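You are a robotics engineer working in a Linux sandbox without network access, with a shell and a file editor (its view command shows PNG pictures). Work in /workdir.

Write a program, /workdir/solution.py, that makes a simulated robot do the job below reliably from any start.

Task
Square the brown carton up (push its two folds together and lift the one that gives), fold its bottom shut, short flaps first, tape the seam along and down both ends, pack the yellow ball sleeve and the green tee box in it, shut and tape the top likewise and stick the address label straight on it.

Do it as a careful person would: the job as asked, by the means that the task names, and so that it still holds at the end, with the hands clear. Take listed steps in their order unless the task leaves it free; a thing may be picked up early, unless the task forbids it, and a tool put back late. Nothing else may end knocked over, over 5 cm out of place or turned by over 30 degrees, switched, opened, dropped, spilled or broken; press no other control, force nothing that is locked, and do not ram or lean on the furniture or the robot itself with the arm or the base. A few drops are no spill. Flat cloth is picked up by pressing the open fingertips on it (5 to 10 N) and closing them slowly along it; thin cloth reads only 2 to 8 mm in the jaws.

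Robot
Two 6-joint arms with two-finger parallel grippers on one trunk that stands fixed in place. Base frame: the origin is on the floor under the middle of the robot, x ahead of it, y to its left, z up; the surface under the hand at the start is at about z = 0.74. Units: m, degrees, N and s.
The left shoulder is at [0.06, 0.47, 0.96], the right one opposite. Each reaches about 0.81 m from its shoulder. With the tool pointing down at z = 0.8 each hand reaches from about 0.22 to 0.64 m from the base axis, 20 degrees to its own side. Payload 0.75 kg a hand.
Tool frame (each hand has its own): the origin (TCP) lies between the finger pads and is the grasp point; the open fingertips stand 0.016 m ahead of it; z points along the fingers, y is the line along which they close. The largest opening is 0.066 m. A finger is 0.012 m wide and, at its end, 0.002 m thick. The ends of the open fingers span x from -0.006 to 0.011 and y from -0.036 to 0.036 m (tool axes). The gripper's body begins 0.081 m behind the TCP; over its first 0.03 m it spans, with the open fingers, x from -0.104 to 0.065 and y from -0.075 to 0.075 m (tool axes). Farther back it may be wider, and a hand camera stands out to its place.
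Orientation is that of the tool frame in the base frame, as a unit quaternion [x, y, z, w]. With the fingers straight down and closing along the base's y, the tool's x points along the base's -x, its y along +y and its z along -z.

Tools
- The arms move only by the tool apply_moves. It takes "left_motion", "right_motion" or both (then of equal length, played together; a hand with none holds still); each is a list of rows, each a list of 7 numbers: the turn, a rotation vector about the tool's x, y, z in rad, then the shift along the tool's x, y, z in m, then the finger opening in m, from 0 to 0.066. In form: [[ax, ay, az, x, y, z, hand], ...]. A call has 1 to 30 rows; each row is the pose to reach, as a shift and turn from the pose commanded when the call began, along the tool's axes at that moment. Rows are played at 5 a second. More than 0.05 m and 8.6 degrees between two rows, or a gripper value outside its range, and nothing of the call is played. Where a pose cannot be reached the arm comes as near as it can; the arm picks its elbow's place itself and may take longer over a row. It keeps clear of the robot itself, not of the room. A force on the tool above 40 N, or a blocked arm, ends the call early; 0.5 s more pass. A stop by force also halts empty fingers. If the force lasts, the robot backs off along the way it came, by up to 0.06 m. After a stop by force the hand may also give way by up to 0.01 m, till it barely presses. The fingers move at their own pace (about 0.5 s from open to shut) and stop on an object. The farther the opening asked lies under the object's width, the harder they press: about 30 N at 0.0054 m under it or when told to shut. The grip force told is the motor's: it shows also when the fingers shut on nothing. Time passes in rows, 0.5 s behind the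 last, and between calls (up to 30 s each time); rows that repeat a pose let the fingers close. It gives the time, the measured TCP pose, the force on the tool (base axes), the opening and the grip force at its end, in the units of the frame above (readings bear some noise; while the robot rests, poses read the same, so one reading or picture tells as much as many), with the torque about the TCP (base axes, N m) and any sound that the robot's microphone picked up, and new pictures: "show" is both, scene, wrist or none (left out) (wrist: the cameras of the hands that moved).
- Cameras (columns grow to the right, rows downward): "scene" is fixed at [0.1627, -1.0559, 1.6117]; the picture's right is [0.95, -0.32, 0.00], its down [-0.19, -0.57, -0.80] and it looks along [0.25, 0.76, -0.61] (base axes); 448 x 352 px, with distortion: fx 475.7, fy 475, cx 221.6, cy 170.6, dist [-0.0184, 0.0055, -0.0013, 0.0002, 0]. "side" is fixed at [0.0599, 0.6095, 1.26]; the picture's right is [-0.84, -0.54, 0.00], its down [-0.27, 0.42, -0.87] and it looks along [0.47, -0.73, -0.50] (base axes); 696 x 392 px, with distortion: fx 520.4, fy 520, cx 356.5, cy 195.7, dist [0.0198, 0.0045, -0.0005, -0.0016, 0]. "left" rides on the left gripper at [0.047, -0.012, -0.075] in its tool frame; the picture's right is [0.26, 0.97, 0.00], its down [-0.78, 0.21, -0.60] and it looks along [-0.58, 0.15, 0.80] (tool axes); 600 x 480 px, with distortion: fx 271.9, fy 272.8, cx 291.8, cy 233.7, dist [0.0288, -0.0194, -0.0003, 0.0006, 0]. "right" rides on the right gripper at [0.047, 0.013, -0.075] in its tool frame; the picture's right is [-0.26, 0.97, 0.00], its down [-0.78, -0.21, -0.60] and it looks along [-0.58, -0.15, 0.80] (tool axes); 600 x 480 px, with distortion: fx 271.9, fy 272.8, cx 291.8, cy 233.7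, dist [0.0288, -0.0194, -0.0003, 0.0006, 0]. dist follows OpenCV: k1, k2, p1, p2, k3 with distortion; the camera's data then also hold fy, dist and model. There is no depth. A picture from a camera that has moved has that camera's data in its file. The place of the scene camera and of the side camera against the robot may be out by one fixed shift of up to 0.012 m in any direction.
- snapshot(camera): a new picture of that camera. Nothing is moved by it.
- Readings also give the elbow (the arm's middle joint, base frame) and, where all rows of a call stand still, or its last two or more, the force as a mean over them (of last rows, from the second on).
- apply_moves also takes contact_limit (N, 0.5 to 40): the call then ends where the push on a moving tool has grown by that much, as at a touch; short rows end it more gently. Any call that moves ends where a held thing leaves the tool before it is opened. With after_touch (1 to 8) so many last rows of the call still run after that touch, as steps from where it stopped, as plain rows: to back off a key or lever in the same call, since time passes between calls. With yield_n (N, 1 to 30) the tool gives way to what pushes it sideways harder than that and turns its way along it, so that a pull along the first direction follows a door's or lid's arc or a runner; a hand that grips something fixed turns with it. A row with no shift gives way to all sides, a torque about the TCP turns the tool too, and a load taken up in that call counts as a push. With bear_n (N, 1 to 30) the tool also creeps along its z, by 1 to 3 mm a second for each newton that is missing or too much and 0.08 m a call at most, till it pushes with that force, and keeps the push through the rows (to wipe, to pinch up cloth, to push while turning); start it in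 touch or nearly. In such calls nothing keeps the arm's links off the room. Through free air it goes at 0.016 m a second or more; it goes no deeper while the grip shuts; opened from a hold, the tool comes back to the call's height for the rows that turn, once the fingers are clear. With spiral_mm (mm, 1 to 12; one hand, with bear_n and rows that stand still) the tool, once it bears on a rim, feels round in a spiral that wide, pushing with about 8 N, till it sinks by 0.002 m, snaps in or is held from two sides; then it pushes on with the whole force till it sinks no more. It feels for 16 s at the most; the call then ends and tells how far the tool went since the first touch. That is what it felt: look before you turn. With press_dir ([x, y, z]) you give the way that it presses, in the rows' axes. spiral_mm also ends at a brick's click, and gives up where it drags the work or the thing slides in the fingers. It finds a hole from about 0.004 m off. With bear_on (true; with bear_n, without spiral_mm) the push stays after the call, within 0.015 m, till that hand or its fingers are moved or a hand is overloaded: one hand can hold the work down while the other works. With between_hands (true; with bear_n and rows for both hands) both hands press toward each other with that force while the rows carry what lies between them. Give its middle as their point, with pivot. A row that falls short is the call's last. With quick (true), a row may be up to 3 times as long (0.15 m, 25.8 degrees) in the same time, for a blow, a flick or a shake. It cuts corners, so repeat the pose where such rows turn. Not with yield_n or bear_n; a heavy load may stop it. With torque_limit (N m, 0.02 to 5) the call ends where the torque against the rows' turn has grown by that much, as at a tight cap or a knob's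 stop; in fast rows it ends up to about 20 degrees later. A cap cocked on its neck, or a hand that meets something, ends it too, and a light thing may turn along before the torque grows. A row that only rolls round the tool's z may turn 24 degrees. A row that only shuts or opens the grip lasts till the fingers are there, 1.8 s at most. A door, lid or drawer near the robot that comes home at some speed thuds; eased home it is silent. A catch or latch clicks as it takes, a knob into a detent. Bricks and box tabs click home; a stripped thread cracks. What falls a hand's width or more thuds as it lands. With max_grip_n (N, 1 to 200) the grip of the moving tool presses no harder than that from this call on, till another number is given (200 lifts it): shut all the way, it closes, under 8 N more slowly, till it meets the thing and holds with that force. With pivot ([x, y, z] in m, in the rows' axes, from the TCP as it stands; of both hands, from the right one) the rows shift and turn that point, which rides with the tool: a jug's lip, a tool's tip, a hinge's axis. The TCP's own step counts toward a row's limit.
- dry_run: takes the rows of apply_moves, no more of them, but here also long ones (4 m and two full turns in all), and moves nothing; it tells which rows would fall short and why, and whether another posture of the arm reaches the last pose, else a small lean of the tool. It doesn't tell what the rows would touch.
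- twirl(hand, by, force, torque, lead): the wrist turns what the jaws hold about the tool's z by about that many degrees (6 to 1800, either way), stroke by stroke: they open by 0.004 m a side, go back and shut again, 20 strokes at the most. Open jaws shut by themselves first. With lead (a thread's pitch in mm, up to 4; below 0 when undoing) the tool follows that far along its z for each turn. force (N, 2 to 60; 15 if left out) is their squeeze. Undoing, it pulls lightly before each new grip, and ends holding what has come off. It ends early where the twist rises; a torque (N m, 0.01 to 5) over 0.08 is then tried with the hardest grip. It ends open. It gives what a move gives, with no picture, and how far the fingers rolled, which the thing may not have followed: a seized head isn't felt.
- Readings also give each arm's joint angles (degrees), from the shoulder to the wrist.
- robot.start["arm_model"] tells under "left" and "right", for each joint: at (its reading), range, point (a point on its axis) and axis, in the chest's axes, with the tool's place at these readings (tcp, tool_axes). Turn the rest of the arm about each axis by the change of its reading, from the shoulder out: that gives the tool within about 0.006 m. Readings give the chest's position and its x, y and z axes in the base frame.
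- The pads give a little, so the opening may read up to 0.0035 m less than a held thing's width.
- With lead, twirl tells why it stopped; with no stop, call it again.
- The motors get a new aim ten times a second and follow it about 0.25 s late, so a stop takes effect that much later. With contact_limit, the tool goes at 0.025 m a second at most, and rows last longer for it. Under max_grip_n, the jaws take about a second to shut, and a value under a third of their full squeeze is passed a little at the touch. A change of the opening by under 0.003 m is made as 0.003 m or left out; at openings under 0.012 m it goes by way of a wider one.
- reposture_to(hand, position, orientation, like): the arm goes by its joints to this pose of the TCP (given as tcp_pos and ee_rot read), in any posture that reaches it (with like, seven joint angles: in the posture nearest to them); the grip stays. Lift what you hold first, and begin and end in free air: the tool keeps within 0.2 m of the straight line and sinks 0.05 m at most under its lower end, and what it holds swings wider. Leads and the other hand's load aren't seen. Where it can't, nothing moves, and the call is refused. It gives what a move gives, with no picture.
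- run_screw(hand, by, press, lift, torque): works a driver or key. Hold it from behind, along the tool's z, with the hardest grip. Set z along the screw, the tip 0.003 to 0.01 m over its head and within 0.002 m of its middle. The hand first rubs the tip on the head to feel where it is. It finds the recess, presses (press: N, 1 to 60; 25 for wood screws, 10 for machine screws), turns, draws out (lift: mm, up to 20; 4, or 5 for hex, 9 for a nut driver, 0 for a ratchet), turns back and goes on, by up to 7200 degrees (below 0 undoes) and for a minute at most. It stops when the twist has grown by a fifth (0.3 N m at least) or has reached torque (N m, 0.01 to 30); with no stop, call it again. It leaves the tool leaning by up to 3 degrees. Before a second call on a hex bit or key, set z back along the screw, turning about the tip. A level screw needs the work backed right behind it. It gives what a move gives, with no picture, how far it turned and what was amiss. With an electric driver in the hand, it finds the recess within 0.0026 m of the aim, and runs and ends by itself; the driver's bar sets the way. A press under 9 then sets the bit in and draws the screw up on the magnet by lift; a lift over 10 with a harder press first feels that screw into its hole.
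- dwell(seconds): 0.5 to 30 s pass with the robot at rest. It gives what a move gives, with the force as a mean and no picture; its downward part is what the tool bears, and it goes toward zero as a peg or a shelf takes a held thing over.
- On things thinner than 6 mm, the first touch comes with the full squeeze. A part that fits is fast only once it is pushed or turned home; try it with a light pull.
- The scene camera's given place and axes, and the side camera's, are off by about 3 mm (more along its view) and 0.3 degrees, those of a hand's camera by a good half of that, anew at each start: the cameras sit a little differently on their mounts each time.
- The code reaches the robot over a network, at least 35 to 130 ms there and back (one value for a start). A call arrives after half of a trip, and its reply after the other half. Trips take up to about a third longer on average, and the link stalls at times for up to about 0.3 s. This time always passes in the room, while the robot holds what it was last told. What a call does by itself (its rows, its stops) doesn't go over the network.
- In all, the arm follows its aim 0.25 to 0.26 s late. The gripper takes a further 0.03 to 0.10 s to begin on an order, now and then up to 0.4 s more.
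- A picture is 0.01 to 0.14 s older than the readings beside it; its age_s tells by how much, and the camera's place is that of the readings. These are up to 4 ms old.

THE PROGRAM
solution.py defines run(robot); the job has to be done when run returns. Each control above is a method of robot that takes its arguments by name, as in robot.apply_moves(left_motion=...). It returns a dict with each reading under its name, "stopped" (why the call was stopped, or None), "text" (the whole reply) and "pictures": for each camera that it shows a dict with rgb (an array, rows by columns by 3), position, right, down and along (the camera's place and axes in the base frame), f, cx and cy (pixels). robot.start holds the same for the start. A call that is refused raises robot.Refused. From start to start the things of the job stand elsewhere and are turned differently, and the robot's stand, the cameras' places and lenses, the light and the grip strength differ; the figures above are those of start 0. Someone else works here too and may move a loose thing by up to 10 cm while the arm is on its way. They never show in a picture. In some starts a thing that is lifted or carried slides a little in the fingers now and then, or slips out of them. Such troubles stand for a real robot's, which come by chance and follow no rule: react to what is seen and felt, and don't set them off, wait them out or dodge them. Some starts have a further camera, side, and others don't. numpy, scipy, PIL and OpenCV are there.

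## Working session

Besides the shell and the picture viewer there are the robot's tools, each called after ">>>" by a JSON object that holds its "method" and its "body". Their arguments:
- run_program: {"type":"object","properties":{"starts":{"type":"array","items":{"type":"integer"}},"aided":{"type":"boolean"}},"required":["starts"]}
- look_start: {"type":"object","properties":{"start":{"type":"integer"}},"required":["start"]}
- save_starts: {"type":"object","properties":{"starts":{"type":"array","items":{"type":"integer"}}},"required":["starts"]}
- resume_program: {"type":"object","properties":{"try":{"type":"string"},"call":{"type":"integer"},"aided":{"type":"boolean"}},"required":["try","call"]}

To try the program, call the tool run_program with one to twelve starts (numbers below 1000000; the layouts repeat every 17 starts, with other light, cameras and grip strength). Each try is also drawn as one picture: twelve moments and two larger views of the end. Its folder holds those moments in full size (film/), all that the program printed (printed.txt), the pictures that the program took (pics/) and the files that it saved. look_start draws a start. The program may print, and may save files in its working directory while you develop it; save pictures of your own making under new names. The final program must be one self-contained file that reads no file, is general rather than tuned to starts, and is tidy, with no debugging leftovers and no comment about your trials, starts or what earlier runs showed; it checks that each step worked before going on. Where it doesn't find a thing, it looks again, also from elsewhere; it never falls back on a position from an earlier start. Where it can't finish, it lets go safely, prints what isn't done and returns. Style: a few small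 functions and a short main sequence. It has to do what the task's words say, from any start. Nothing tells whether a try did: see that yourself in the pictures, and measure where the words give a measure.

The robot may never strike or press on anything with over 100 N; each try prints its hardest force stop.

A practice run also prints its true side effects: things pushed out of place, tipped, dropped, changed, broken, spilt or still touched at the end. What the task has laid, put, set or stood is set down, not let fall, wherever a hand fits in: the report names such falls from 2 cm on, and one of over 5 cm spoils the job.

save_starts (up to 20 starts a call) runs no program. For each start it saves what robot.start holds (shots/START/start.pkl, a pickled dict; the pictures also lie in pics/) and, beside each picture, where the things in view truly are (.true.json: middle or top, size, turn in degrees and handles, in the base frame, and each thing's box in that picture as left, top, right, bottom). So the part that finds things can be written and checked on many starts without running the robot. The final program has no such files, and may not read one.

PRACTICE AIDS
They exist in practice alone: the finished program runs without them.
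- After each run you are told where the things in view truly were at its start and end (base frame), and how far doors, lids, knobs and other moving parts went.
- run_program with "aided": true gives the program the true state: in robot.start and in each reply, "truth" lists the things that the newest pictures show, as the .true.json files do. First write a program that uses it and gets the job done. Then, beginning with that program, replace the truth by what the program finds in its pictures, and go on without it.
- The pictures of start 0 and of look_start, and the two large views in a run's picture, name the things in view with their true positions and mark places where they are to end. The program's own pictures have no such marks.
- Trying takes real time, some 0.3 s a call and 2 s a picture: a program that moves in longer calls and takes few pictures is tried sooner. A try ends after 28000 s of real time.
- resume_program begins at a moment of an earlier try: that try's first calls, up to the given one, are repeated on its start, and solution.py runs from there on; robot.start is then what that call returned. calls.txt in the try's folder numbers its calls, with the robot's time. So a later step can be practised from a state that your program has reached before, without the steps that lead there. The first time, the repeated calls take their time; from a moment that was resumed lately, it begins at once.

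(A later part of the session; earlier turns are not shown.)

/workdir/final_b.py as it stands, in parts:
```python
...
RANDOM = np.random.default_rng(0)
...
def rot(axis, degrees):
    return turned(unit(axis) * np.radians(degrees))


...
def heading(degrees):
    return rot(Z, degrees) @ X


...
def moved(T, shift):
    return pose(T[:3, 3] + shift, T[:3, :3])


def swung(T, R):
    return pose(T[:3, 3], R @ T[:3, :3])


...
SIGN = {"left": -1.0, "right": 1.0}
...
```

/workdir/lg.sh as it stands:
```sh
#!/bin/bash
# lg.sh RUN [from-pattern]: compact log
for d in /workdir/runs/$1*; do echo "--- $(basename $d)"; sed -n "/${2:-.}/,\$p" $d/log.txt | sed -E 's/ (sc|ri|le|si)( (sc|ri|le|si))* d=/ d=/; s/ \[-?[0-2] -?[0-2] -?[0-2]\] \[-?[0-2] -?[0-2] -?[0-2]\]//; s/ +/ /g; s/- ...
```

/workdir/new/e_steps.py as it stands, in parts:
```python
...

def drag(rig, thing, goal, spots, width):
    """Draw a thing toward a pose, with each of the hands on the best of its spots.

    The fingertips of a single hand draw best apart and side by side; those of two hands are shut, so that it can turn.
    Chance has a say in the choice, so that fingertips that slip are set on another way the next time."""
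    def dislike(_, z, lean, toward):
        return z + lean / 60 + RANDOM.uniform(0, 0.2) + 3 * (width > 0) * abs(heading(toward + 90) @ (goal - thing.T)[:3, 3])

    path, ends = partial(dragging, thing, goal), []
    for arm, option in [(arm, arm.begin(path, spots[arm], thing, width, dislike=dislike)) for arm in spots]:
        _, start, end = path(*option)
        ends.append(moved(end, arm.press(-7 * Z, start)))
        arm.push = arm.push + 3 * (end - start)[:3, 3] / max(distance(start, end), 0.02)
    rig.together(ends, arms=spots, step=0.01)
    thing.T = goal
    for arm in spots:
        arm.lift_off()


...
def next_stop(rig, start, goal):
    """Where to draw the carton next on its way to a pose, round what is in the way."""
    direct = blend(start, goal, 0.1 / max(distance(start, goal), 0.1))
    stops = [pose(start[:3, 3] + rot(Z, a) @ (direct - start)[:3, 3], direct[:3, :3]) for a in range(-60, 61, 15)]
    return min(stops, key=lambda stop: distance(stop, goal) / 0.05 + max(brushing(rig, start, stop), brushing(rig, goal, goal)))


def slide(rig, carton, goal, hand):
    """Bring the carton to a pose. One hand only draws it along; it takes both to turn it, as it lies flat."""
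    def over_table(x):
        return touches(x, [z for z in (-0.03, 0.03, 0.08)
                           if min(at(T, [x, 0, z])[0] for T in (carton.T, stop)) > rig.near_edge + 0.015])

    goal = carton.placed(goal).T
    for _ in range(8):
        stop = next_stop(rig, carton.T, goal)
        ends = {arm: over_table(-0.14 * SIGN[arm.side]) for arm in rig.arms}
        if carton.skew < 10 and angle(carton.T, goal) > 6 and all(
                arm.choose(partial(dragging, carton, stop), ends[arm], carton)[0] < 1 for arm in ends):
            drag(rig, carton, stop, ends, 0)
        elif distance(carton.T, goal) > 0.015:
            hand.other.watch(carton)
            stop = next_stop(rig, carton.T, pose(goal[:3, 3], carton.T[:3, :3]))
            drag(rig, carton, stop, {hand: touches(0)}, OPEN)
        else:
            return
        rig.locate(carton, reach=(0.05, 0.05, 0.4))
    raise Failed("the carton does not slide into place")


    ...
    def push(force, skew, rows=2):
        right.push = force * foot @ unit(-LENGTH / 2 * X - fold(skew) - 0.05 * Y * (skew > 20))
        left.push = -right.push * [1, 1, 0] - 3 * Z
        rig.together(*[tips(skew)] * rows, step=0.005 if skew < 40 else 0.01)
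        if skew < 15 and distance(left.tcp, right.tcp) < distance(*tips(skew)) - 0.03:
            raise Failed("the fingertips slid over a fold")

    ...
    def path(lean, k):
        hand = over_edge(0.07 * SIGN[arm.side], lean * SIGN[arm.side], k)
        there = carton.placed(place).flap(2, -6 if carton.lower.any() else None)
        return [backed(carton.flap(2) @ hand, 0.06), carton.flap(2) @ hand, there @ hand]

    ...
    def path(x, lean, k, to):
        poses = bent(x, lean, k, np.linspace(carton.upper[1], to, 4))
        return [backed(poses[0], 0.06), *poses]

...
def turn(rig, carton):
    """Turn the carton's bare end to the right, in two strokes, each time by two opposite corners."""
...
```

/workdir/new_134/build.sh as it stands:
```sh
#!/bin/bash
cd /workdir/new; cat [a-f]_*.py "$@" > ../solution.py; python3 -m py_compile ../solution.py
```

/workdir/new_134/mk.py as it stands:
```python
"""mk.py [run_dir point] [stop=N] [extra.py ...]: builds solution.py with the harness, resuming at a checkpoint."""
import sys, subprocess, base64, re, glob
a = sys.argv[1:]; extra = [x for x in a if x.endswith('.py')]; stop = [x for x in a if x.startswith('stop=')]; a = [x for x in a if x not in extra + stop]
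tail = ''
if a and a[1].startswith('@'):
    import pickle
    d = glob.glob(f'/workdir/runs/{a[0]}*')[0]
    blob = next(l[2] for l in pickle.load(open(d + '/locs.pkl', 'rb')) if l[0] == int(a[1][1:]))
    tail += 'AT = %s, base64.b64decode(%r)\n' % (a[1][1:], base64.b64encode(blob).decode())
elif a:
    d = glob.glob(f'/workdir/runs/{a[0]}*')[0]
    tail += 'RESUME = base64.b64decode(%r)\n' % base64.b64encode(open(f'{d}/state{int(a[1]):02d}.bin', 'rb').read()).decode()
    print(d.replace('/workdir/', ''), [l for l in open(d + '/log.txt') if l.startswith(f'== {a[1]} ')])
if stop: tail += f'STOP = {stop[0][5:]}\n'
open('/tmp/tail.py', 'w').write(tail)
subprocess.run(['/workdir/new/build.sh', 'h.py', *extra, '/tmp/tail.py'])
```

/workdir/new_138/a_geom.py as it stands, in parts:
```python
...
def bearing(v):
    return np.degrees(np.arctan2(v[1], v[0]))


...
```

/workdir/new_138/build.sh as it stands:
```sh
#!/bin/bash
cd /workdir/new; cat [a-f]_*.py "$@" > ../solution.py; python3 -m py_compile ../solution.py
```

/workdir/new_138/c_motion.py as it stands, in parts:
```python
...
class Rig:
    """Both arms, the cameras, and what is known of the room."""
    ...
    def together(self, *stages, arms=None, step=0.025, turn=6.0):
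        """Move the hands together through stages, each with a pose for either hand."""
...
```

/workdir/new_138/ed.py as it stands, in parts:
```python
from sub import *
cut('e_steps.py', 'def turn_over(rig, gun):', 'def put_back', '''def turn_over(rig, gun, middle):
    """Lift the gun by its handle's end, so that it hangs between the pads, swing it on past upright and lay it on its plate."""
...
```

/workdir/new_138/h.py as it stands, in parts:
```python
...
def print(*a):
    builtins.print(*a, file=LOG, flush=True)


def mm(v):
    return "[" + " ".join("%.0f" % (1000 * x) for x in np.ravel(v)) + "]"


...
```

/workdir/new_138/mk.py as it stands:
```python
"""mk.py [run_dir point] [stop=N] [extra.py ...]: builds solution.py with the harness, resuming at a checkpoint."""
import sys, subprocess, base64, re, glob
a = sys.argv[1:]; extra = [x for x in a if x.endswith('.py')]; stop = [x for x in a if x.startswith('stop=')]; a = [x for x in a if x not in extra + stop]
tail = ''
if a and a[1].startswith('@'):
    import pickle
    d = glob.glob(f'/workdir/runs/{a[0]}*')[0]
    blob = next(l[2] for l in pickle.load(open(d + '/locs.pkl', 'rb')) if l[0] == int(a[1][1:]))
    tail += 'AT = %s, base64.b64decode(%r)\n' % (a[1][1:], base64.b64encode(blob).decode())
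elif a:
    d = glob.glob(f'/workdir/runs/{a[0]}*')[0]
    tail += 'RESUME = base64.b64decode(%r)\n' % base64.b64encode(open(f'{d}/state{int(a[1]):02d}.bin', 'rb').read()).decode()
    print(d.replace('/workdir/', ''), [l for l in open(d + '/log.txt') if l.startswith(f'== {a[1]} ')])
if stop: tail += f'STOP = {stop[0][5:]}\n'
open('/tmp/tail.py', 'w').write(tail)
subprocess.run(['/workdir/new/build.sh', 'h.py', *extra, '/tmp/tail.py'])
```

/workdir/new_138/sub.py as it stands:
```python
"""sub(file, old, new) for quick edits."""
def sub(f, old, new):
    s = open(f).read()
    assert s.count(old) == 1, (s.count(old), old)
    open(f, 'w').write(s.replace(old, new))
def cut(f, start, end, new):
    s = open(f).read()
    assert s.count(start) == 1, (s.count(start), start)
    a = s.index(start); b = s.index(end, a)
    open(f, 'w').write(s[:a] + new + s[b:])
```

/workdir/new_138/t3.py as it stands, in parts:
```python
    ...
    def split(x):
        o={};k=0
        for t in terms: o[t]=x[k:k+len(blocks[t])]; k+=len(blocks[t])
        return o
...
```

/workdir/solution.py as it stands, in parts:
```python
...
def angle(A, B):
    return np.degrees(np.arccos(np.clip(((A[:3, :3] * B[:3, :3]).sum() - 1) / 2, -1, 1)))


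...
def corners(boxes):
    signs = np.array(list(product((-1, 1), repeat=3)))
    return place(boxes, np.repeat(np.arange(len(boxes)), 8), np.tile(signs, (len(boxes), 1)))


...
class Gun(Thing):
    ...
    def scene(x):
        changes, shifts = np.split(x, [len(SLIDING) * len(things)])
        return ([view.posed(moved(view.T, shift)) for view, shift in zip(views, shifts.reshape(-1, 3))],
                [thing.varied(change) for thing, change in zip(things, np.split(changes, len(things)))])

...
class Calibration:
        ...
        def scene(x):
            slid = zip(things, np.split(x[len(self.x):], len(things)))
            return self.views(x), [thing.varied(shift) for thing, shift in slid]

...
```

```bash
cd /workdir; cp -r new new_140; cd new; sed -n '/def play/,/def heard/p' c_motion.py | head -60; sed -n '/def lag/,/def /p' a_geom.py; grep -n "^from\|^import" a_geom.py; cat > /tmp/e.py <<'E'
import sys; sys.path.insert(0,'/workdir/new')
from sub import *
sub('e_steps.py', '''    rig.together(ends, arms=spots, step=0.01)
    thing.T = goal
''', '''    rig.together(ends, arms=spots, step=0.01)
    catch_up(rig, spots)
    thing.T = goal
''')
sub('e_steps.py', '''def drag(rig, thing, goal, spots, width):''', '''def catch_up(rig, arms):
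    """Let hands that friction has held back draw harder, bit by bit."""
    for _ in range(4):
        behind = [(arm.aim - arm.tcp)[:3, 3] * [1, 1, 0] for arm in arms]
        if max(map(norm, behind)) < 0.008:
            return
        for arm, lag in zip(arms, behind):
            arm.push = arm.push + 2 * lag / max(norm(lag), 0.012)
        rig.together(*[[arm.aim for arm in arms]] * 3, arms=arms)


def drag(rig, thing, goal, spots, width):''')
E
python3 /tmp/e.py; cat > x1.py <<'E'


def job(rig):
    _play = Rig.play
    def play(rig, *a, **k):
        out = _play(rig, *a, **k)
        if any(arm.push[:2].any() for arm in rig.arms):
            print("   lag", *[(mm((arm.aim - arm.tcp)[:3, 3]), np.round(arm.push, 1).tolist(), np.round(rig.last[arm.side + "_wrist_force"]).tolist()) for arm in rig.arms])
        return out
    Rig.play = play
    print("goal", mm(rig.squaring_place[:3, 3]), bearing(rig.squaring_place[:, 0]))
    slide(rig, rig.carton, rig.squaring_place, rig.right)
E
python3 mk.py 138_start142 @185 x1.py
```

```text
    def play(self, paths, grip=None, **options):
        """Play the arms' paths together; tells whether a touch that was asked for ended them."""
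        rows = self.rows(paths, grip)
        for first in range(0, max(map(len, rows.values())), 30):
            batch = {arm: rows[arm][first:first + 30] for arm in paths}
            motions = {f"{arm.side}_motion": [[*rotvec(inv(arm.sent) @ T), *(inv(arm.sent) @ T)[:3, 3], float(width)]
                                              for _, _, T, width in batch[arm]] for arm in paths}
            reply = self.robot.apply_moves(**motions, **options)
            for arm in paths:
                (arm.goal, arm.way, arm.sent, arm.grip), arm.pushed = batch[arm][-1], arm.push
            stopped, short = self.note(reply), [arm for arm in paths if f"{arm.side} hand out of reach" in reply["text"]]
            for arm in short:
                arm.halt()
                arm.repose(arm.goal)
            if stopped and "contact_limit" in options and "held thing left" not in stopped:
                return True
            if short or stopped:
                raise Failed(f"a move ended early ({stopped or 'out of reach'})")
        return False

    def together(self, *stages, arms=None, step=0.025, turn=6.0):
        """Move the hands together through stages, each with a pose for either hand."""
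        paths = {arm: [arm.aim] for arm in arms or self.arms}
        for stage in stages:
            n = max(len(steps(path[-1], [T], step, turn)) for path, T in zip(paths.values(), stage))
            for path, T in zip(paths.values(), stage):
                path += [blend(path[-1], T, (k + 1) / n) for k in range(n)]
        self.play({arm: path[1:] for arm, path in paths.items()})

    def view(self, camera):
        parts = []
        for arm in self.arms:
            parts += carried(arm.tcp, fingers(arm.width))
            if arm is not camera.arm:
                parts += arm.body(arm.q) + [limb(SHOULDER[arm.side], arm.chain.places(arm.q)[0])]
        return View(camera, camera.arm.tcp @ camera.mount if camera.arm else camera.mount).without(parts)

    def shoot(self, view):
        return view.develop(self.robot.snapshot(camera=view.camera.name)["pictures"][view.camera.name])

    def views(self, points):
        """New pictures from the cameras that have some of the points in view."""
        self.note(self.robot.dwell(seconds=0.5))
        return [self.shoot(view) for view in map(self.view, self.cameras) if view.sees(points).mean() > 0.15]

    def locate(self, *things, reach=(0.12, 0.12, 0.5), guises=()):
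        """Bring the poses of things, and those of the hands, up to date; gives how far off the first thing was."""
        views, before = self.views(scatter(things[0].looks(), 60)), corners(things[0].boxes())
        holding = [arm for arm in self.arms if arm.held in things]
        for arm in holding:
            arm.held.T = swivelled(views, arm.held, arm.tcp, self.boxes(arm.held))
        for view, shifted in zip(views, sight(views, things, self.boxes(*things), reach, guises=guises)):
            if view.camera.arm:
                view.camera.arm.chain = view.camera.arm.chain.shifted((shifted.T - view.T)[:3, 3])
        for arm in holding:
            arm.in_hand = inv(arm.tcp) @ arm.held.T
        self.just_found = None
        return np.linalg.norm(corners(things[0].boxes()) - before, axis=1).max()

    def strayed(self, *things):
    def lag(self, q, way, load, push):
        """How far each joint rests from its command: last moved that way, with a load in kg, pushing with a force."""
        def work(q):
6:import copy
7:from contextlib import contextmanager, suppress
8:from functools import partial
9:from itertools import combinations, product
11:import cv2
12:import numpy as np
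13:from scipy.spatial.transform import Rotation
```

```bash
cd /workdir/new; sed -i 's/max(map(norm, behind))/np.linalg.norm(behind, axis=1).max()/; s/max(norm(lag), 0.012)/max(np.linalg.norm(lag), 0.012)/' e_steps.py; python3 mk.py 138_start142 @185 x1.py; sed -n '/def lag/,/^def \|^class /p' a_geom.py | head -20
```

```text
    def lag(self, q, way, load, push):
        """How far each joint rests from its command: last moved that way, with a load in kg, pushing with a force."""
        def work(q):
            elbow, wrist, T = self.places(q)
            weight = 9.8 * (1.1 * elbow[2] + 0.9 * wrist[2] + 0.9 * (T[2, 3] - 0.09 * T[2, 2]))
            return np.array([weight, T[:3, 3] @ (push + 9.8 * load * Z)])

        own, outer = (work(q) - [work(q + 1e-4 * u) for u in np.eye(6)]).T / 1e-4
        friction = [0.1, 0.12, 0.2, 0.22, 0.22, 0.2] + np.abs(own) * [0, 0.06, 0.055, 0, 0, 0]
        sag = own * [0, 0.106, 0.105, 0.5, 0.33, 0] + outer * [0.72, 0.17, 0.17, 0.55, 0.4, 0.5]
        return np.radians(sag - way * friction)


def travelled(a, b):
```

>>> {"method": "resume_program", "body": {"try": "runs/138_start142", "call": 185, "aided": true}}

```text
start 142: the program ran to its end; ended at 364 s after 87 calls; force stops 0; side effects: none; picture: runs/141_start142/film.png
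truly, at the start (base frame, m): brown carton middle [0.478, -0.213, 0.742], turned -112.0 degrees; yellow ball sleeve middle [0.314, 0.039, 0.763], turned -45.0 degrees; brown carton inside top [0.437, -0.196, 0.818], turned -112.0 degrees; green tee box middle [0.459, 0.028, 0.755], turned 68.0 degrees; address label middle [0.562, -0.001, 0.815], turned -99.0 degrees; brown carton back bottom flap middle [0.339, -0.318, 0.751], turned to 0.0 degrees (shut 90.0, open 0.0); brown carton right bottom flap middle [0.332, -0.348, 0.744], turned to -0.0 degrees (shut 90.0, open 0.0); brown carton back wall middle [0.422, -0.352, 0.751], turned to 178.0 degrees (shut 90.0, open 0.0); brown carton front bottom flap middle [0.395, -0.179, 0.742], turned to 0.0 degrees (shut 90.0, open 0.0); brown carton left bottom flap middle [0.41, -0.153, 0.748], turned to 0.0 degrees (shut 90.0, open 0.0); brown carton right wall middle [0.41, -0.38, 0.744], turned to 2.0 degrees (shut 90.0, open 0.0); brown carton left wall middle [0.489, -0.185, 0.748], turned to 2.0 degrees (shut 90.0, open 0.0); brown carton back top flap middle [0.504, -0.385, 0.751], turned to 0.0 degrees (shut 90.0, open 0.0); brown carton right top flap middle [0.489, -0.411, 0.744], turned to -0.0 degrees (shut 90.0, open 0.0); brown carton front top flap middle [0.56, -0.246, 0.742], turned to 0.0 degrees (shut 90.0, open 0.0); brown carton left top flap middle [0.568, -0.217, 0.748], turned to 0.0 degrees (shut 90.0, open 0.0)
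truly, at the end (base frame, m): brown carton middle [0.38, -0.127, 0.742], turned -93.0 degrees; yellow ball sleeve middle [0.495, 0.312, 0.763], turned 0.0 degrees; brown carton inside top [0.335, -0.124, 0.819], turned -93.0 degrees; green tee box middle [0.524, 0.226, 0.755], turned 180.0 degrees; address label middle [0.562, 0.0, 0.815], turned -100.0 degrees; brown carton right wall middle [0.369, -0.306, 0.744], turned to 2.0 degrees (shut 90.0, open 0.0); brown carton left bottom flap middle [0.296, -0.092, 0.748], turned to 0.4 degrees (shut 90.0, open 0.0); brown carton back wall middle [0.371, -0.276, 0.751], turned to 178.0 degrees (shut 90.0, open 0.0); brown carton right top flap middle [0.454, -0.311, 0.744], turned to 0.0 degrees (shut 90.0, open 0.0); brown carton back top flap middle [0.46, -0.281, 0.751], turned to 0.0 degrees (shut 90.0, open 0.0); brown carton left wall middle [0.381, -0.096, 0.748], turned to 2.0 degrees (shut 90.0, open 0.0); brown carton front bottom flap middle [0.291, -0.121, 0.742], turned to -0.0 degrees (shut 90.0, open 0.0); brown carton right bottom flap middle [0.284, -0.301, 0.744], turned to -0.0 degrees (shut 90.0, open 0.0); brown carton back bottom flap middle [0.282, -0.271, 0.751], turned to 0.0 degrees (shut 90.0, open 0.0); brown carton left top flap middle [0.466, -0.101, 0.748], turned to 0.2 degrees (shut 90.0, open 0.0); brown carton front top flap middle [0.468, -0.132, 0.742], turned to 0.0 degrees (shut 90.0, open 0.0)
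truly, parts that move: brown carton back bottom flap turns from 90 (shut) to 0 (open) degrees: 0 at the start, 0 to 0 on the way, 0 at the end; brown carton right bottom flap turns from 90 (shut) to 0 (open) degrees: -0 at the start, -0 to -0 on the way, -0 at the end; brown carton back wall turns from 90 (shut) to 0 (open) degrees: 178 at the start, 178 to 178 on the way, 178 at the end; brown carton front bottom flap turns from 90 (shut) to 0 (open) degrees: 0 at the start, 0 to 0 on the way, -0 at the end; brown carton left bottom flap turns from 90 (shut) to 0 (open) degrees: 0 at the start, 0 to 0.4 on the way, 0.4 at the end; brown carton right wall turns from 90 (shut) to 0 (open) degrees: 2 at the start, 2 to 2 on the way, 2 at the end; brown carton left wall turns from 90 (shut) to 0 (open) degrees: 2 at the start, 2 to 2 on the way, 2 at the end; brown carton back top flap turns from 90 (shut) to 0 (open) degrees: 0 at the start, 0 to 0 on the way, 0 at the end
```

```bash
cd /workdir; W=230 ./lg.sh 141_start142 | head -90
```

```text
--- 141_start142
goal [360 -195 740] 90.0
 #194 see slide/drag 0.95 d=26 [375 -209] 57 sk 2 err [-4 -2 0] 0 w2
 #201 see slide/drag 0.96 d=1 [375 -210] 57 sk 2 err [-4 -2 0] 0 w2
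 l slide/drag cost 1.05 (0.14 0.03 30 -45) [ 60 51 60 -15 39 16]
 #209 see slide/drag 0.96 d=1 [375 -210] 57 sk 2 err [-4 -3 0] 0 w2
 r slide/drag cost 0.05 (0.14 0.03 0 0) [ 24 6 132 5 40 24]
 #211 press l slide/drag [0 0 1] [-5. 9. 12.]
 lag ('[0 -1 0]', [-3.0, 0.5, -7.0], [-4.0, 6.0, 12.0]) ('[3 1 1]', [0.0, 0.0, -7.0], [-3.0, -2.0, 18.0])
 #212 press r slide/drag [0 0 -1] [-3. -2. 18.]
 lag ('[0 -1 -3]', [-3.0, 0.5, -7.0], [4.0, -4.0, 1.0]) ('[1 4 1]', [3.0, 0.4, -7.0], [-7.0, -4.0, 7.0])
 lag ('[-1 0 0]', [0.0, 0.0, 0.0], [3.0, -7.0, -3.0]) ('[0 4 1]', [3.0, 0.4, -7.0], [-4.0, -3.0, 4.0])
 #220 see job/slide 0.96 d=68 [376 -207] 77 sk 2 err [-5 -4 0] 0 w2
 #226 see slide/drag 0.92 d=1 [377 -206] 77 sk 2 err [-4 -3 0] 0 w2
 l slide/drag cost 0.70 (0.14 0.03 30 -45) [ 63 44 74 -20 33 24]
 #234 see slide/drag 0.92 d=1 [377 -206] 77 sk 2 err [-3 -3 0] 0 w2
 r slide/drag cost 0.02 (0.14 0.03 0 -45) [ 20 12 123 5 44 64]
 #236 press l slide/drag [0 0 1] [-3. 6. 11.]
 lag ('[0 0 -1]', [-3.0, 0.4, -7.0], [-3.0, 6.0, 11.0]) ('[4 1 1]', [0.0, 0.0, -7.0], [-3.0, -1.0, 9.0])
 #237 press r slide/drag [0 0 -1] [-3. -1. 9.]
 lag ('[-9 -4 -2]', [-3.0, 0.4, -7.0], [6.0, -4.0, 2.0]) ('[5 8 1]', [2.2, 2.1, -7.0], [-12.0, -9.0, 16.0])
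 lag ('[-4 -4 -3]', [-4.5, 0.4, -7.0], [4.0, 4.0, 5.0]) ('[4 7 1]', [2.9, 3.4, -7.0], [-9.0, -9.0, 17.0])
 lag ('[15 6 -3]', [-5.2, -1.0, -7.0], [2.0, -3.0, 0.0]) ('[-1 -1 1]', [3.5, 4.6, -7.0], [-6.0, -5.0, 6.0])
 lag ('[16 6 -3]', [-3.4, 0.2, -7.0], [0.0, -3.0, 3.0]) ('[-1 -1 1]', [3.4, 4.4, -7.0], [-3.0, -5.0, 8.0])
 lag ('[16 6 -3]', [-1.5, 0.5, -7.0], [-1.0, -3.0, 3.0]) ('[-1 -1 1]', [3.3, 4.3, -7.0], [-4.0, -5.0, 7.0])
 lag ('[0 1 0]', [0.0, 0.0, 0.0], [2.0, -6.0, -3.0]) ('[0 -4 1]', [3.3, 4.3, -7.0], [-2.0, -1.0, 2.0])
 #249 see job/slide 0.95 d=65 [377 -209] 79 sk 2 err [-4 -2 0] 0 w2
 #254 see slide/drag 0.94 d=1 [378 -208] 79 sk 2 err [-3 -2 0] 0 w2
 l slide/drag cost 0.60 (0.14 0.03 30 -45) [ 64 44 74 -20 33 25]
 #261 see slide/drag 0.93 d=0 [378 -209] 79 sk 2 err [-3 -2 0] 0 w2
 r slide/drag cost 0.03 (0.14 0.03 0 -45) [ 19 13 121 5 44 63]
 #263 press l slide/drag [0 0 1] [-4. 8. 12.]
 lag ('[-2 -2 -1]', [-2.9, 0.6, -7.0], [-3.0, 6.0, 11.0]) ('[4 2 1]', [0.0, 0.0, -7.0], [-4.0, -1.0, 12.0])
 #264 press r slide/drag [0 0 -1] [-4. -1. 12.]
 lag ('[1 -3 0]', [-2.9, 0.6, -7.0], [2.0, -1.0, 4.0]) ('[-3 4 0]', [1.5, 2.6, -7.0], [0.0, -4.0, 8.0])
 lag ('[-1 0 0]', [0.0, 0.0, 0.0], [2.0, -6.0, -3.0]) ('[1 -2 1]', [1.5, 2.6, -7.0], [-1.0, -2.0, 3.0])
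 #272 see job/slide 0.94 d=27 [372 -204] 87 sk 2 err [-4 -2 0] 0 w2
```

```bash
cd /workdir/new; cp ../new_140/e_steps.py .; cat > /tmp/e.py <<'E'
import sys; sys.path.insert(0,'/workdir/new')
from sub import *
sub('e_steps.py', '''        return z + lean / 60 + RANDOM.uniform(0, 0.2) + 3 * (width > 0) * abs(heading(toward + 90) @ (goal - thing.T)[:3, 3])
''', '''        in_line = (width > 0) * abs(heading(toward + 90) @ (goal - thing.T)[:3, 3])
        return 5 * (0.11 - abs(z)) + lean / 60 + RANDOM.uniform(0, 0.2) + 3 * in_line
''')
sub('e_steps.py', "for z in (-0.03, 0.03, 0.08)", "for z in (-0.11, -0.04, 0.04, 0.08, 0.11)")
sub('e_steps.py', "over_table(-0.14 * SIGN[arm.side])", "over_table(-0.165 * SIGN[arm.side])")
E
python3 /tmp/e.py; cat > x1.py <<'E'


def job(rig):
    print("goal", mm(rig.squaring_place[:3, 3]), bearing(rig.squaring_place[:, 0]))
    for a, y in ((0, 0), (12, -0.02), (-8, -0.02), (10, -0.02)):
        print("== to", a)
        with suppress(Failed):
            slide(rig, rig.carton, moved(swung(rig.squaring_place, rot(Z, a)), y * Y), rig.right)
E
python3 mk.py 138_start142 @185 x1.py
```

```text
(no output)
```

>>> {"method": "resume_program", "body": {"try": "runs/138_start142", "call": 185, "aided": true}}

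```text
start 142: the program ran to its end; ended at 398 s after 112 calls; force stops 0; side effects: none; picture: runs/142_start142/film.png
truly, at the start (base frame, m): brown carton middle [0.478, -0.213, 0.742], turned -112.0 degrees; yellow ball sleeve middle [0.314, 0.039, 0.763], turned -45.0 degrees; brown carton inside top [0.437, -0.196, 0.818], turned -112.0 degrees; green tee box middle [0.459, 0.028, 0.755], turned 68.0 degrees; address label middle [0.562, -0.001, 0.815], turned -99.0 degrees; brown carton back bottom flap middle [0.339, -0.318, 0.751], turned to 0.0 degrees (shut 90.0, open 0.0); brown carton right bottom flap middle [0.332, -0.348, 0.744], turned to -0.0 degrees (shut 90.0, open 0.0); brown carton back wall middle [0.422, -0.352, 0.751], turned to 178.0 degrees (shut 90.0, open 0.0); brown carton front bottom flap middle [0.395, -0.179, 0.742], turned to 0.0 degrees (shut 90.0, open 0.0); brown carton left bottom flap middle [0.41, -0.153, 0.748], turned to 0.0 degrees (shut 90.0, open 0.0); brown carton right wall middle [0.41, -0.38, 0.744], turned to 2.0 degrees (shut 90.0, open 0.0); brown carton left wall middle [0.489, -0.185, 0.748], turned to 2.0 degrees (shut 90.0, open 0.0); brown carton back top flap middle [0.504, -0.385, 0.751], turned to 0.0 degrees (shut 90.0, open 0.0); brown carton right top flap middle [0.489, -0.411, 0.744], turned to -0.0 degrees (shut 90.0, open 0.0); brown carton front top flap middle [0.56, -0.246, 0.742], turned to 0.0 degrees (shut 90.0, open 0.0); brown carton left top flap middle [0.568, -0.217, 0.748], turned to 0.0 degrees (shut 90.0, open 0.0)
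truly, at the end (base frame, m): brown carton middle [0.35, -0.141, 0.742], turned -78.0 degrees; yellow ball sleeve middle [0.495, 0.312, 0.763], turned 0.0 degrees; brown carton inside top [0.306, -0.15, 0.818], turned -78.0 degrees; green tee box middle [0.524, 0.226, 0.755], turned 180.0 degrees; address label middle [0.562, -0.001, 0.815], turned -99.0 degrees; brown carton right top flap middle [0.469, -0.301, 0.744], turned to -0.1 degrees (shut 90.0, open 0.0); brown carton left wall middle [0.343, -0.112, 0.748], turned to 2.0 degrees (shut 90.0, open 0.0); brown carton left bottom flap middle [0.26, -0.129, 0.748], turned to 0.2 degrees (shut 90.0, open 0.0); brown carton back top flap middle [0.467, -0.27, 0.751], turned to 0.5 degrees (shut 90.0, open 0.0); brown carton front bottom flap middle [0.263, -0.159, 0.742], turned to 0.0 degrees (shut 90.0, open 0.0); brown carton right wall middle [0.386, -0.318, 0.744], turned to 2.0 degrees (shut 90.0, open 0.0); brown carton back wall middle [0.38, -0.288, 0.751], turned to 178.0 degrees (shut 90.0, open 0.0); brown carton left top flap middle [0.427, -0.095, 0.748], turned to 0.2 degrees (shut 90.0, open 0.0); brown carton front top flap middle [0.437, -0.123, 0.742], turned to 0.0 degrees (shut 90.0, open 0.0); brown carton right bottom flap middle [0.303, -0.335, 0.744], turned to 0.0 degrees (shut 90.0, open 0.0); brown carton back bottom flap middle [0.293, -0.306, 0.751], turned to 0.0 degrees (shut 90.0, open 0.0)
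truly, parts that move: brown carton back bottom flap turns from 90 (shut) to 0 (open) degrees: 0 at the start, 0 to 0 on the way, 0 at the end; brown carton right bottom flap turns from 90 (shut) to 0 (open) degrees: -0 at the start, -0 to -0 on the way, 0 at the end; brown carton back wall turns from 90 (shut) to 0 (open) degrees: 178 at the start, 178 to 178 on the way, 178 at the end; brown carton front bottom flap turns from 90 (shut) to 0 (open) degrees: 0 at the start, 0 to 0 on the way, 0 at the end; brown carton left bottom flap turns from 90 (shut) to 0 (open) degrees: 0 at the start, 0 to 0.4 on the way, 0.2 at the end; brown carton right wall turns from 90 (shut) to 0 (open) degrees: 2 at the start, 2 to 2 on the way, 2 at the end; brown carton left wall turns from 90 (shut) to 0 (open) degrees: 2 at the start, 2 to 2 on the way, 2 at the end; brown carton back top flap turns from 90 (shut) to 0 (open) degrees: 0 at the start, 0 to 0.6 on the way, 0.5 at the end
```

```bash
cd /workdir; W=130 ./lg.sh 142_start142 | grep -v "see slide/drag\|press" | head -90
```

```text
--- 142_start142
goal [360 -195 740] 90.0
== to 0
 l slide/drag cost 1.03 (0.165 0.04 30 -45) [ 58 47 68 -14 35 15]
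 r slide/drag cost 0.15 (0.165 0.11 0 0) [ 10 10 126 5 43 9]
 #223 see job/slide 0.93 d=9 [364 -198] 89 sk 2 err [-3 -2 0] 0 w2
== to 12
 l slide/drag cost 0.77 (0.165 0.04 15 -90) [ 60 43 72 5 51 -39]
 r slide/drag cost 0.11 (0.165 0.11 0 -90) [ 13 25 101 5 52 102]
 #249 see job/slide 0.95 d=8 [362 -219] 103 sk 2 err [-4 -4 0] 0 w2
== to -8
 l slide/drag cost 0.73 (0.165 0.04 15 -45) [ 71 45 67 -12 53 25]
 r slide/drag cost 0.07 (0.165 0.11 0 0) [13 31 91 5 57 12]
 #273 see job/slide 0.97 d=12 [366 -218] 81 sk 2 err [-3 -3 0] 0 w2
== to 10
 l slide/drag cost 0.78 (0.165 0.04 15 -90) [ 59 48 61 5 57 -40]
 r slide/drag cost 0.08 (0.165 0.11 0 45) [ 9 20 109 5 49 -37]
 #297 see job/slide 1.0 d=8 [361 -217] 102 sk 2 err [-4 -3 0] 0 w2
```

```bash
cd /workdir/new; cat > /tmp/e.py <<'E'
import sys; sys.path.insert(0,'/workdir/new')
from sub import *
sub('e_steps.py', "return 5 * (0.11 - abs(z)) + lean / 60 + RANDOM.uniform(0, 0.2) + 3 * in_line", "return lean / 60 + 3 * in_line - 5 * abs(z) + RANDOM.uniform(0, 0.2)")
sub('e_steps.py', '''those of two hands are shut, so that it can turn.
''', '''those of two hands turn it best shut, at its corners.
''')
sub('e_steps.py', '''    for _ in range(8):
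        stop = next_stop(rig, carton.T, goal)''', '''    for near_enough in range(6, 14):
        stop = next_stop(rig, carton.T, goal)''')
sub('e_steps.py', "angle(carton.T, goal) > 6 and all(", "angle(carton.T, goal) > near_enough and all(")
E
python3 /tmp/e.py; ./build.sh; cd ..; awk 'length>130' solution.py; grep -n -v "s \(snapshot\|dwell\|apply_moves\|reposture_to\)$" runs/140_start158/calls.txt | head; sed -n '/def note/,/def rows/p' new/c_motion.py; python3 - <<'E'
from PIL import Image, ImageDraw
import glob
key=lambda p:int(p.split('/')[-1].split('_')[0])
fs=sorted(glob.glob('runs/140_start158/pics/*scene.png'),key=key)
sel=fs[1:19]
W,H=300,236
out=Image.new('RGB',(W*5,H*4))
for i,f in enumerate(sel+[sorted(glob.glob('runs/140_start154/pics/*left.png'),key=key)[-1],sorted(glob.glob('runs/140_start154/pics/*scene.png'),key=key)[-1]]):
    im=Image.open(f).convert('RGB').resize((W,H)); ImageDraw.Draw(im).text((5,5),f.split('/')[-1],fill=(255,255,0))
    out.paste(im,(i%5*W,i//5*H))
out.save('v/a.png')
E
sed -n 108,200p runs/140_start158/calls.txt | awk '{printf "%s:%s:%s ",$1,$2,substr($4,1,3)}'
```

```text
    def note(self, reply):
        """Take in the robot's reply; gives why it stopped, if it did. A stop takes the push off both arms."""
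        self.last, stopped = reply, reply.get("stopped") or ""
        for arm in self.arms:
            if stopped:
                arm.halt()
            if arm.held:
                arm.held.T = arm.tcp @ arm.in_hand
                if f"({arm.side} hand): the held thing left" in stopped:
                    arm.leave(pose(arm.held.T[:3, 3], arm.origin[:3, :3]))
        return stopped

    def heard(self, sound):
        return any(line.startswith("heard") and sound in line for line in self.last["text"].splitlines())

    def rows(self, paths, grip):
108:151.5:rep 109:152.8:rep 110:153.9:dwe 111:153.9:sna 112:154.0:sna 113:154.1:sna 114:155.0:app 115:156.5:app 116:158.3:app 117:159.9:app 118:168.0:rep 119:170.1:rep 120:172.5:app 121:173.8:app 122:175.0:app 123:176.6:app 124:177.6:dwe 125:177.7:sna 126:177.8:sna 127:179.3:rep 128:180.6:rep 129:181.7:dwe 130:181.7:sna 131:181.8:sna 132:181.8:sna 133:182.8:app 134:184.6:app 135:186.6:app 136:188.1:app 137:193.1:rep 138:194.3:app 139:195.9:app 140:196.8:app 141:198.2:app 142:199.8:rep 143:201.6:rep 144:202.6:dwe 145:202.7:sna 146:202.8:sna 147:202.8:sna 148:202.9:sna 149:205.0:rep 150:207.0:rep 151:208.3:app 152:209.9:rep 153:211.1:rep 154:212.2:dwe 155:212.2:sna 156:212.3:sna 157:212.4:sna 158:213.2:app 159:215.0:app 160:216.8:app 161:218.3:app 162:223.8:rep 163:226.2:app 164:227.5:app 165:228.9:app 166:230.4:app 167:231.5:dwe 168:231.6:sna 169:231.6:sna 170:231.7:sna 171:233.4:rep 172:234.6:rep 173:235.8:app 174:237.5:rep 175:238.5:dwe 176:238.6:sna 177:238.7:sna 178:238.8:sna 179:238.9:sna 180:240.5:app 181:243.7:app 182:246.2:app 183:248.4:app 184:249.4:dwe 185:249.5:sna 186:249.6:sna 187:249.6:sna 188:249.7:sna 189:252.0:rep 190:253.0:rep 191:254.1:dwe 192:254.1:sna 193:254.2:sna 194:254.3:sna 195:254.4:sna 196:255.9:app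 197:259.1:app 198:260.6:app 199:262.8:app 200:263.9:dwe 
```

View /workdir/v/a.png

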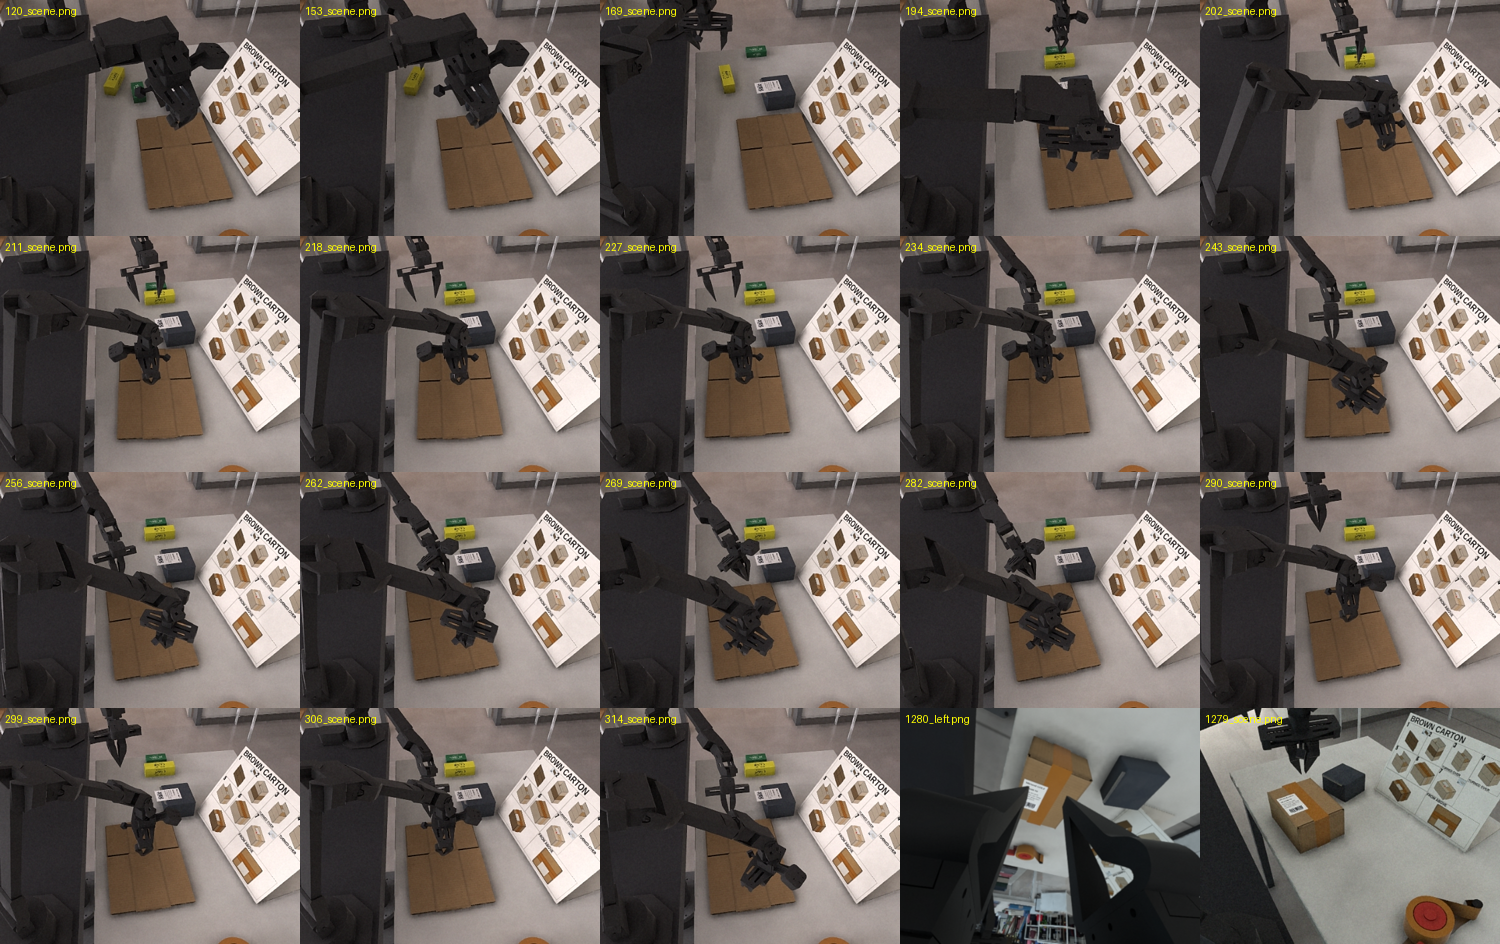

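```bash
cd /workdir; cp solution.py final_c.py; cp -r new new_143; python3 -c "import solution"; diff final_b.py final_c.py
```

```text
1305c1305
<     The fingertips of a single hand draw best apart and side by side; those of two hands are shut, so that it can turn.
---
>     The fingertips of a single hand draw best apart and side by side; those of two hands turn it best shut, at its corners.
1308c1308,1309
<         return z + lean / 60 + RANDOM.uniform(0, 0.2) + 3 * (width > 0) * abs(heading(toward + 90) @ (goal - thing.T)[:3, 3])
---
>         in_line = (width > 0) * abs(heading(toward + 90) @ (goal - thing.T)[:3, 3])
>         return lean / 60 + 3 * in_line - 5 * abs(z) + RANDOM.uniform(0, 0.2)
1337c1338
<         return touches(x, [z for z in (-0.03, 0.03, 0.08)
---
>         return touches(x, [z for z in (-0.11, -0.04, 0.04, 0.08, 0.11)
1341c1342
<     for _ in range(8):
---
>     for near_enough in range(6, 14):
1343,1344c1344,1345
<         ends = {arm: over_table(-0.14 * SIGN[arm.side]) for arm in rig.arms}
<         if carton.skew < 10 and angle(carton.T, goal) > 6 and all(
---
>         ends = {arm: over_table(-0.165 * SIGN[arm.side]) for arm in rig.arms}
>         if carton.skew < 10 and angle(carton.T, goal) > near_enough and all(
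```

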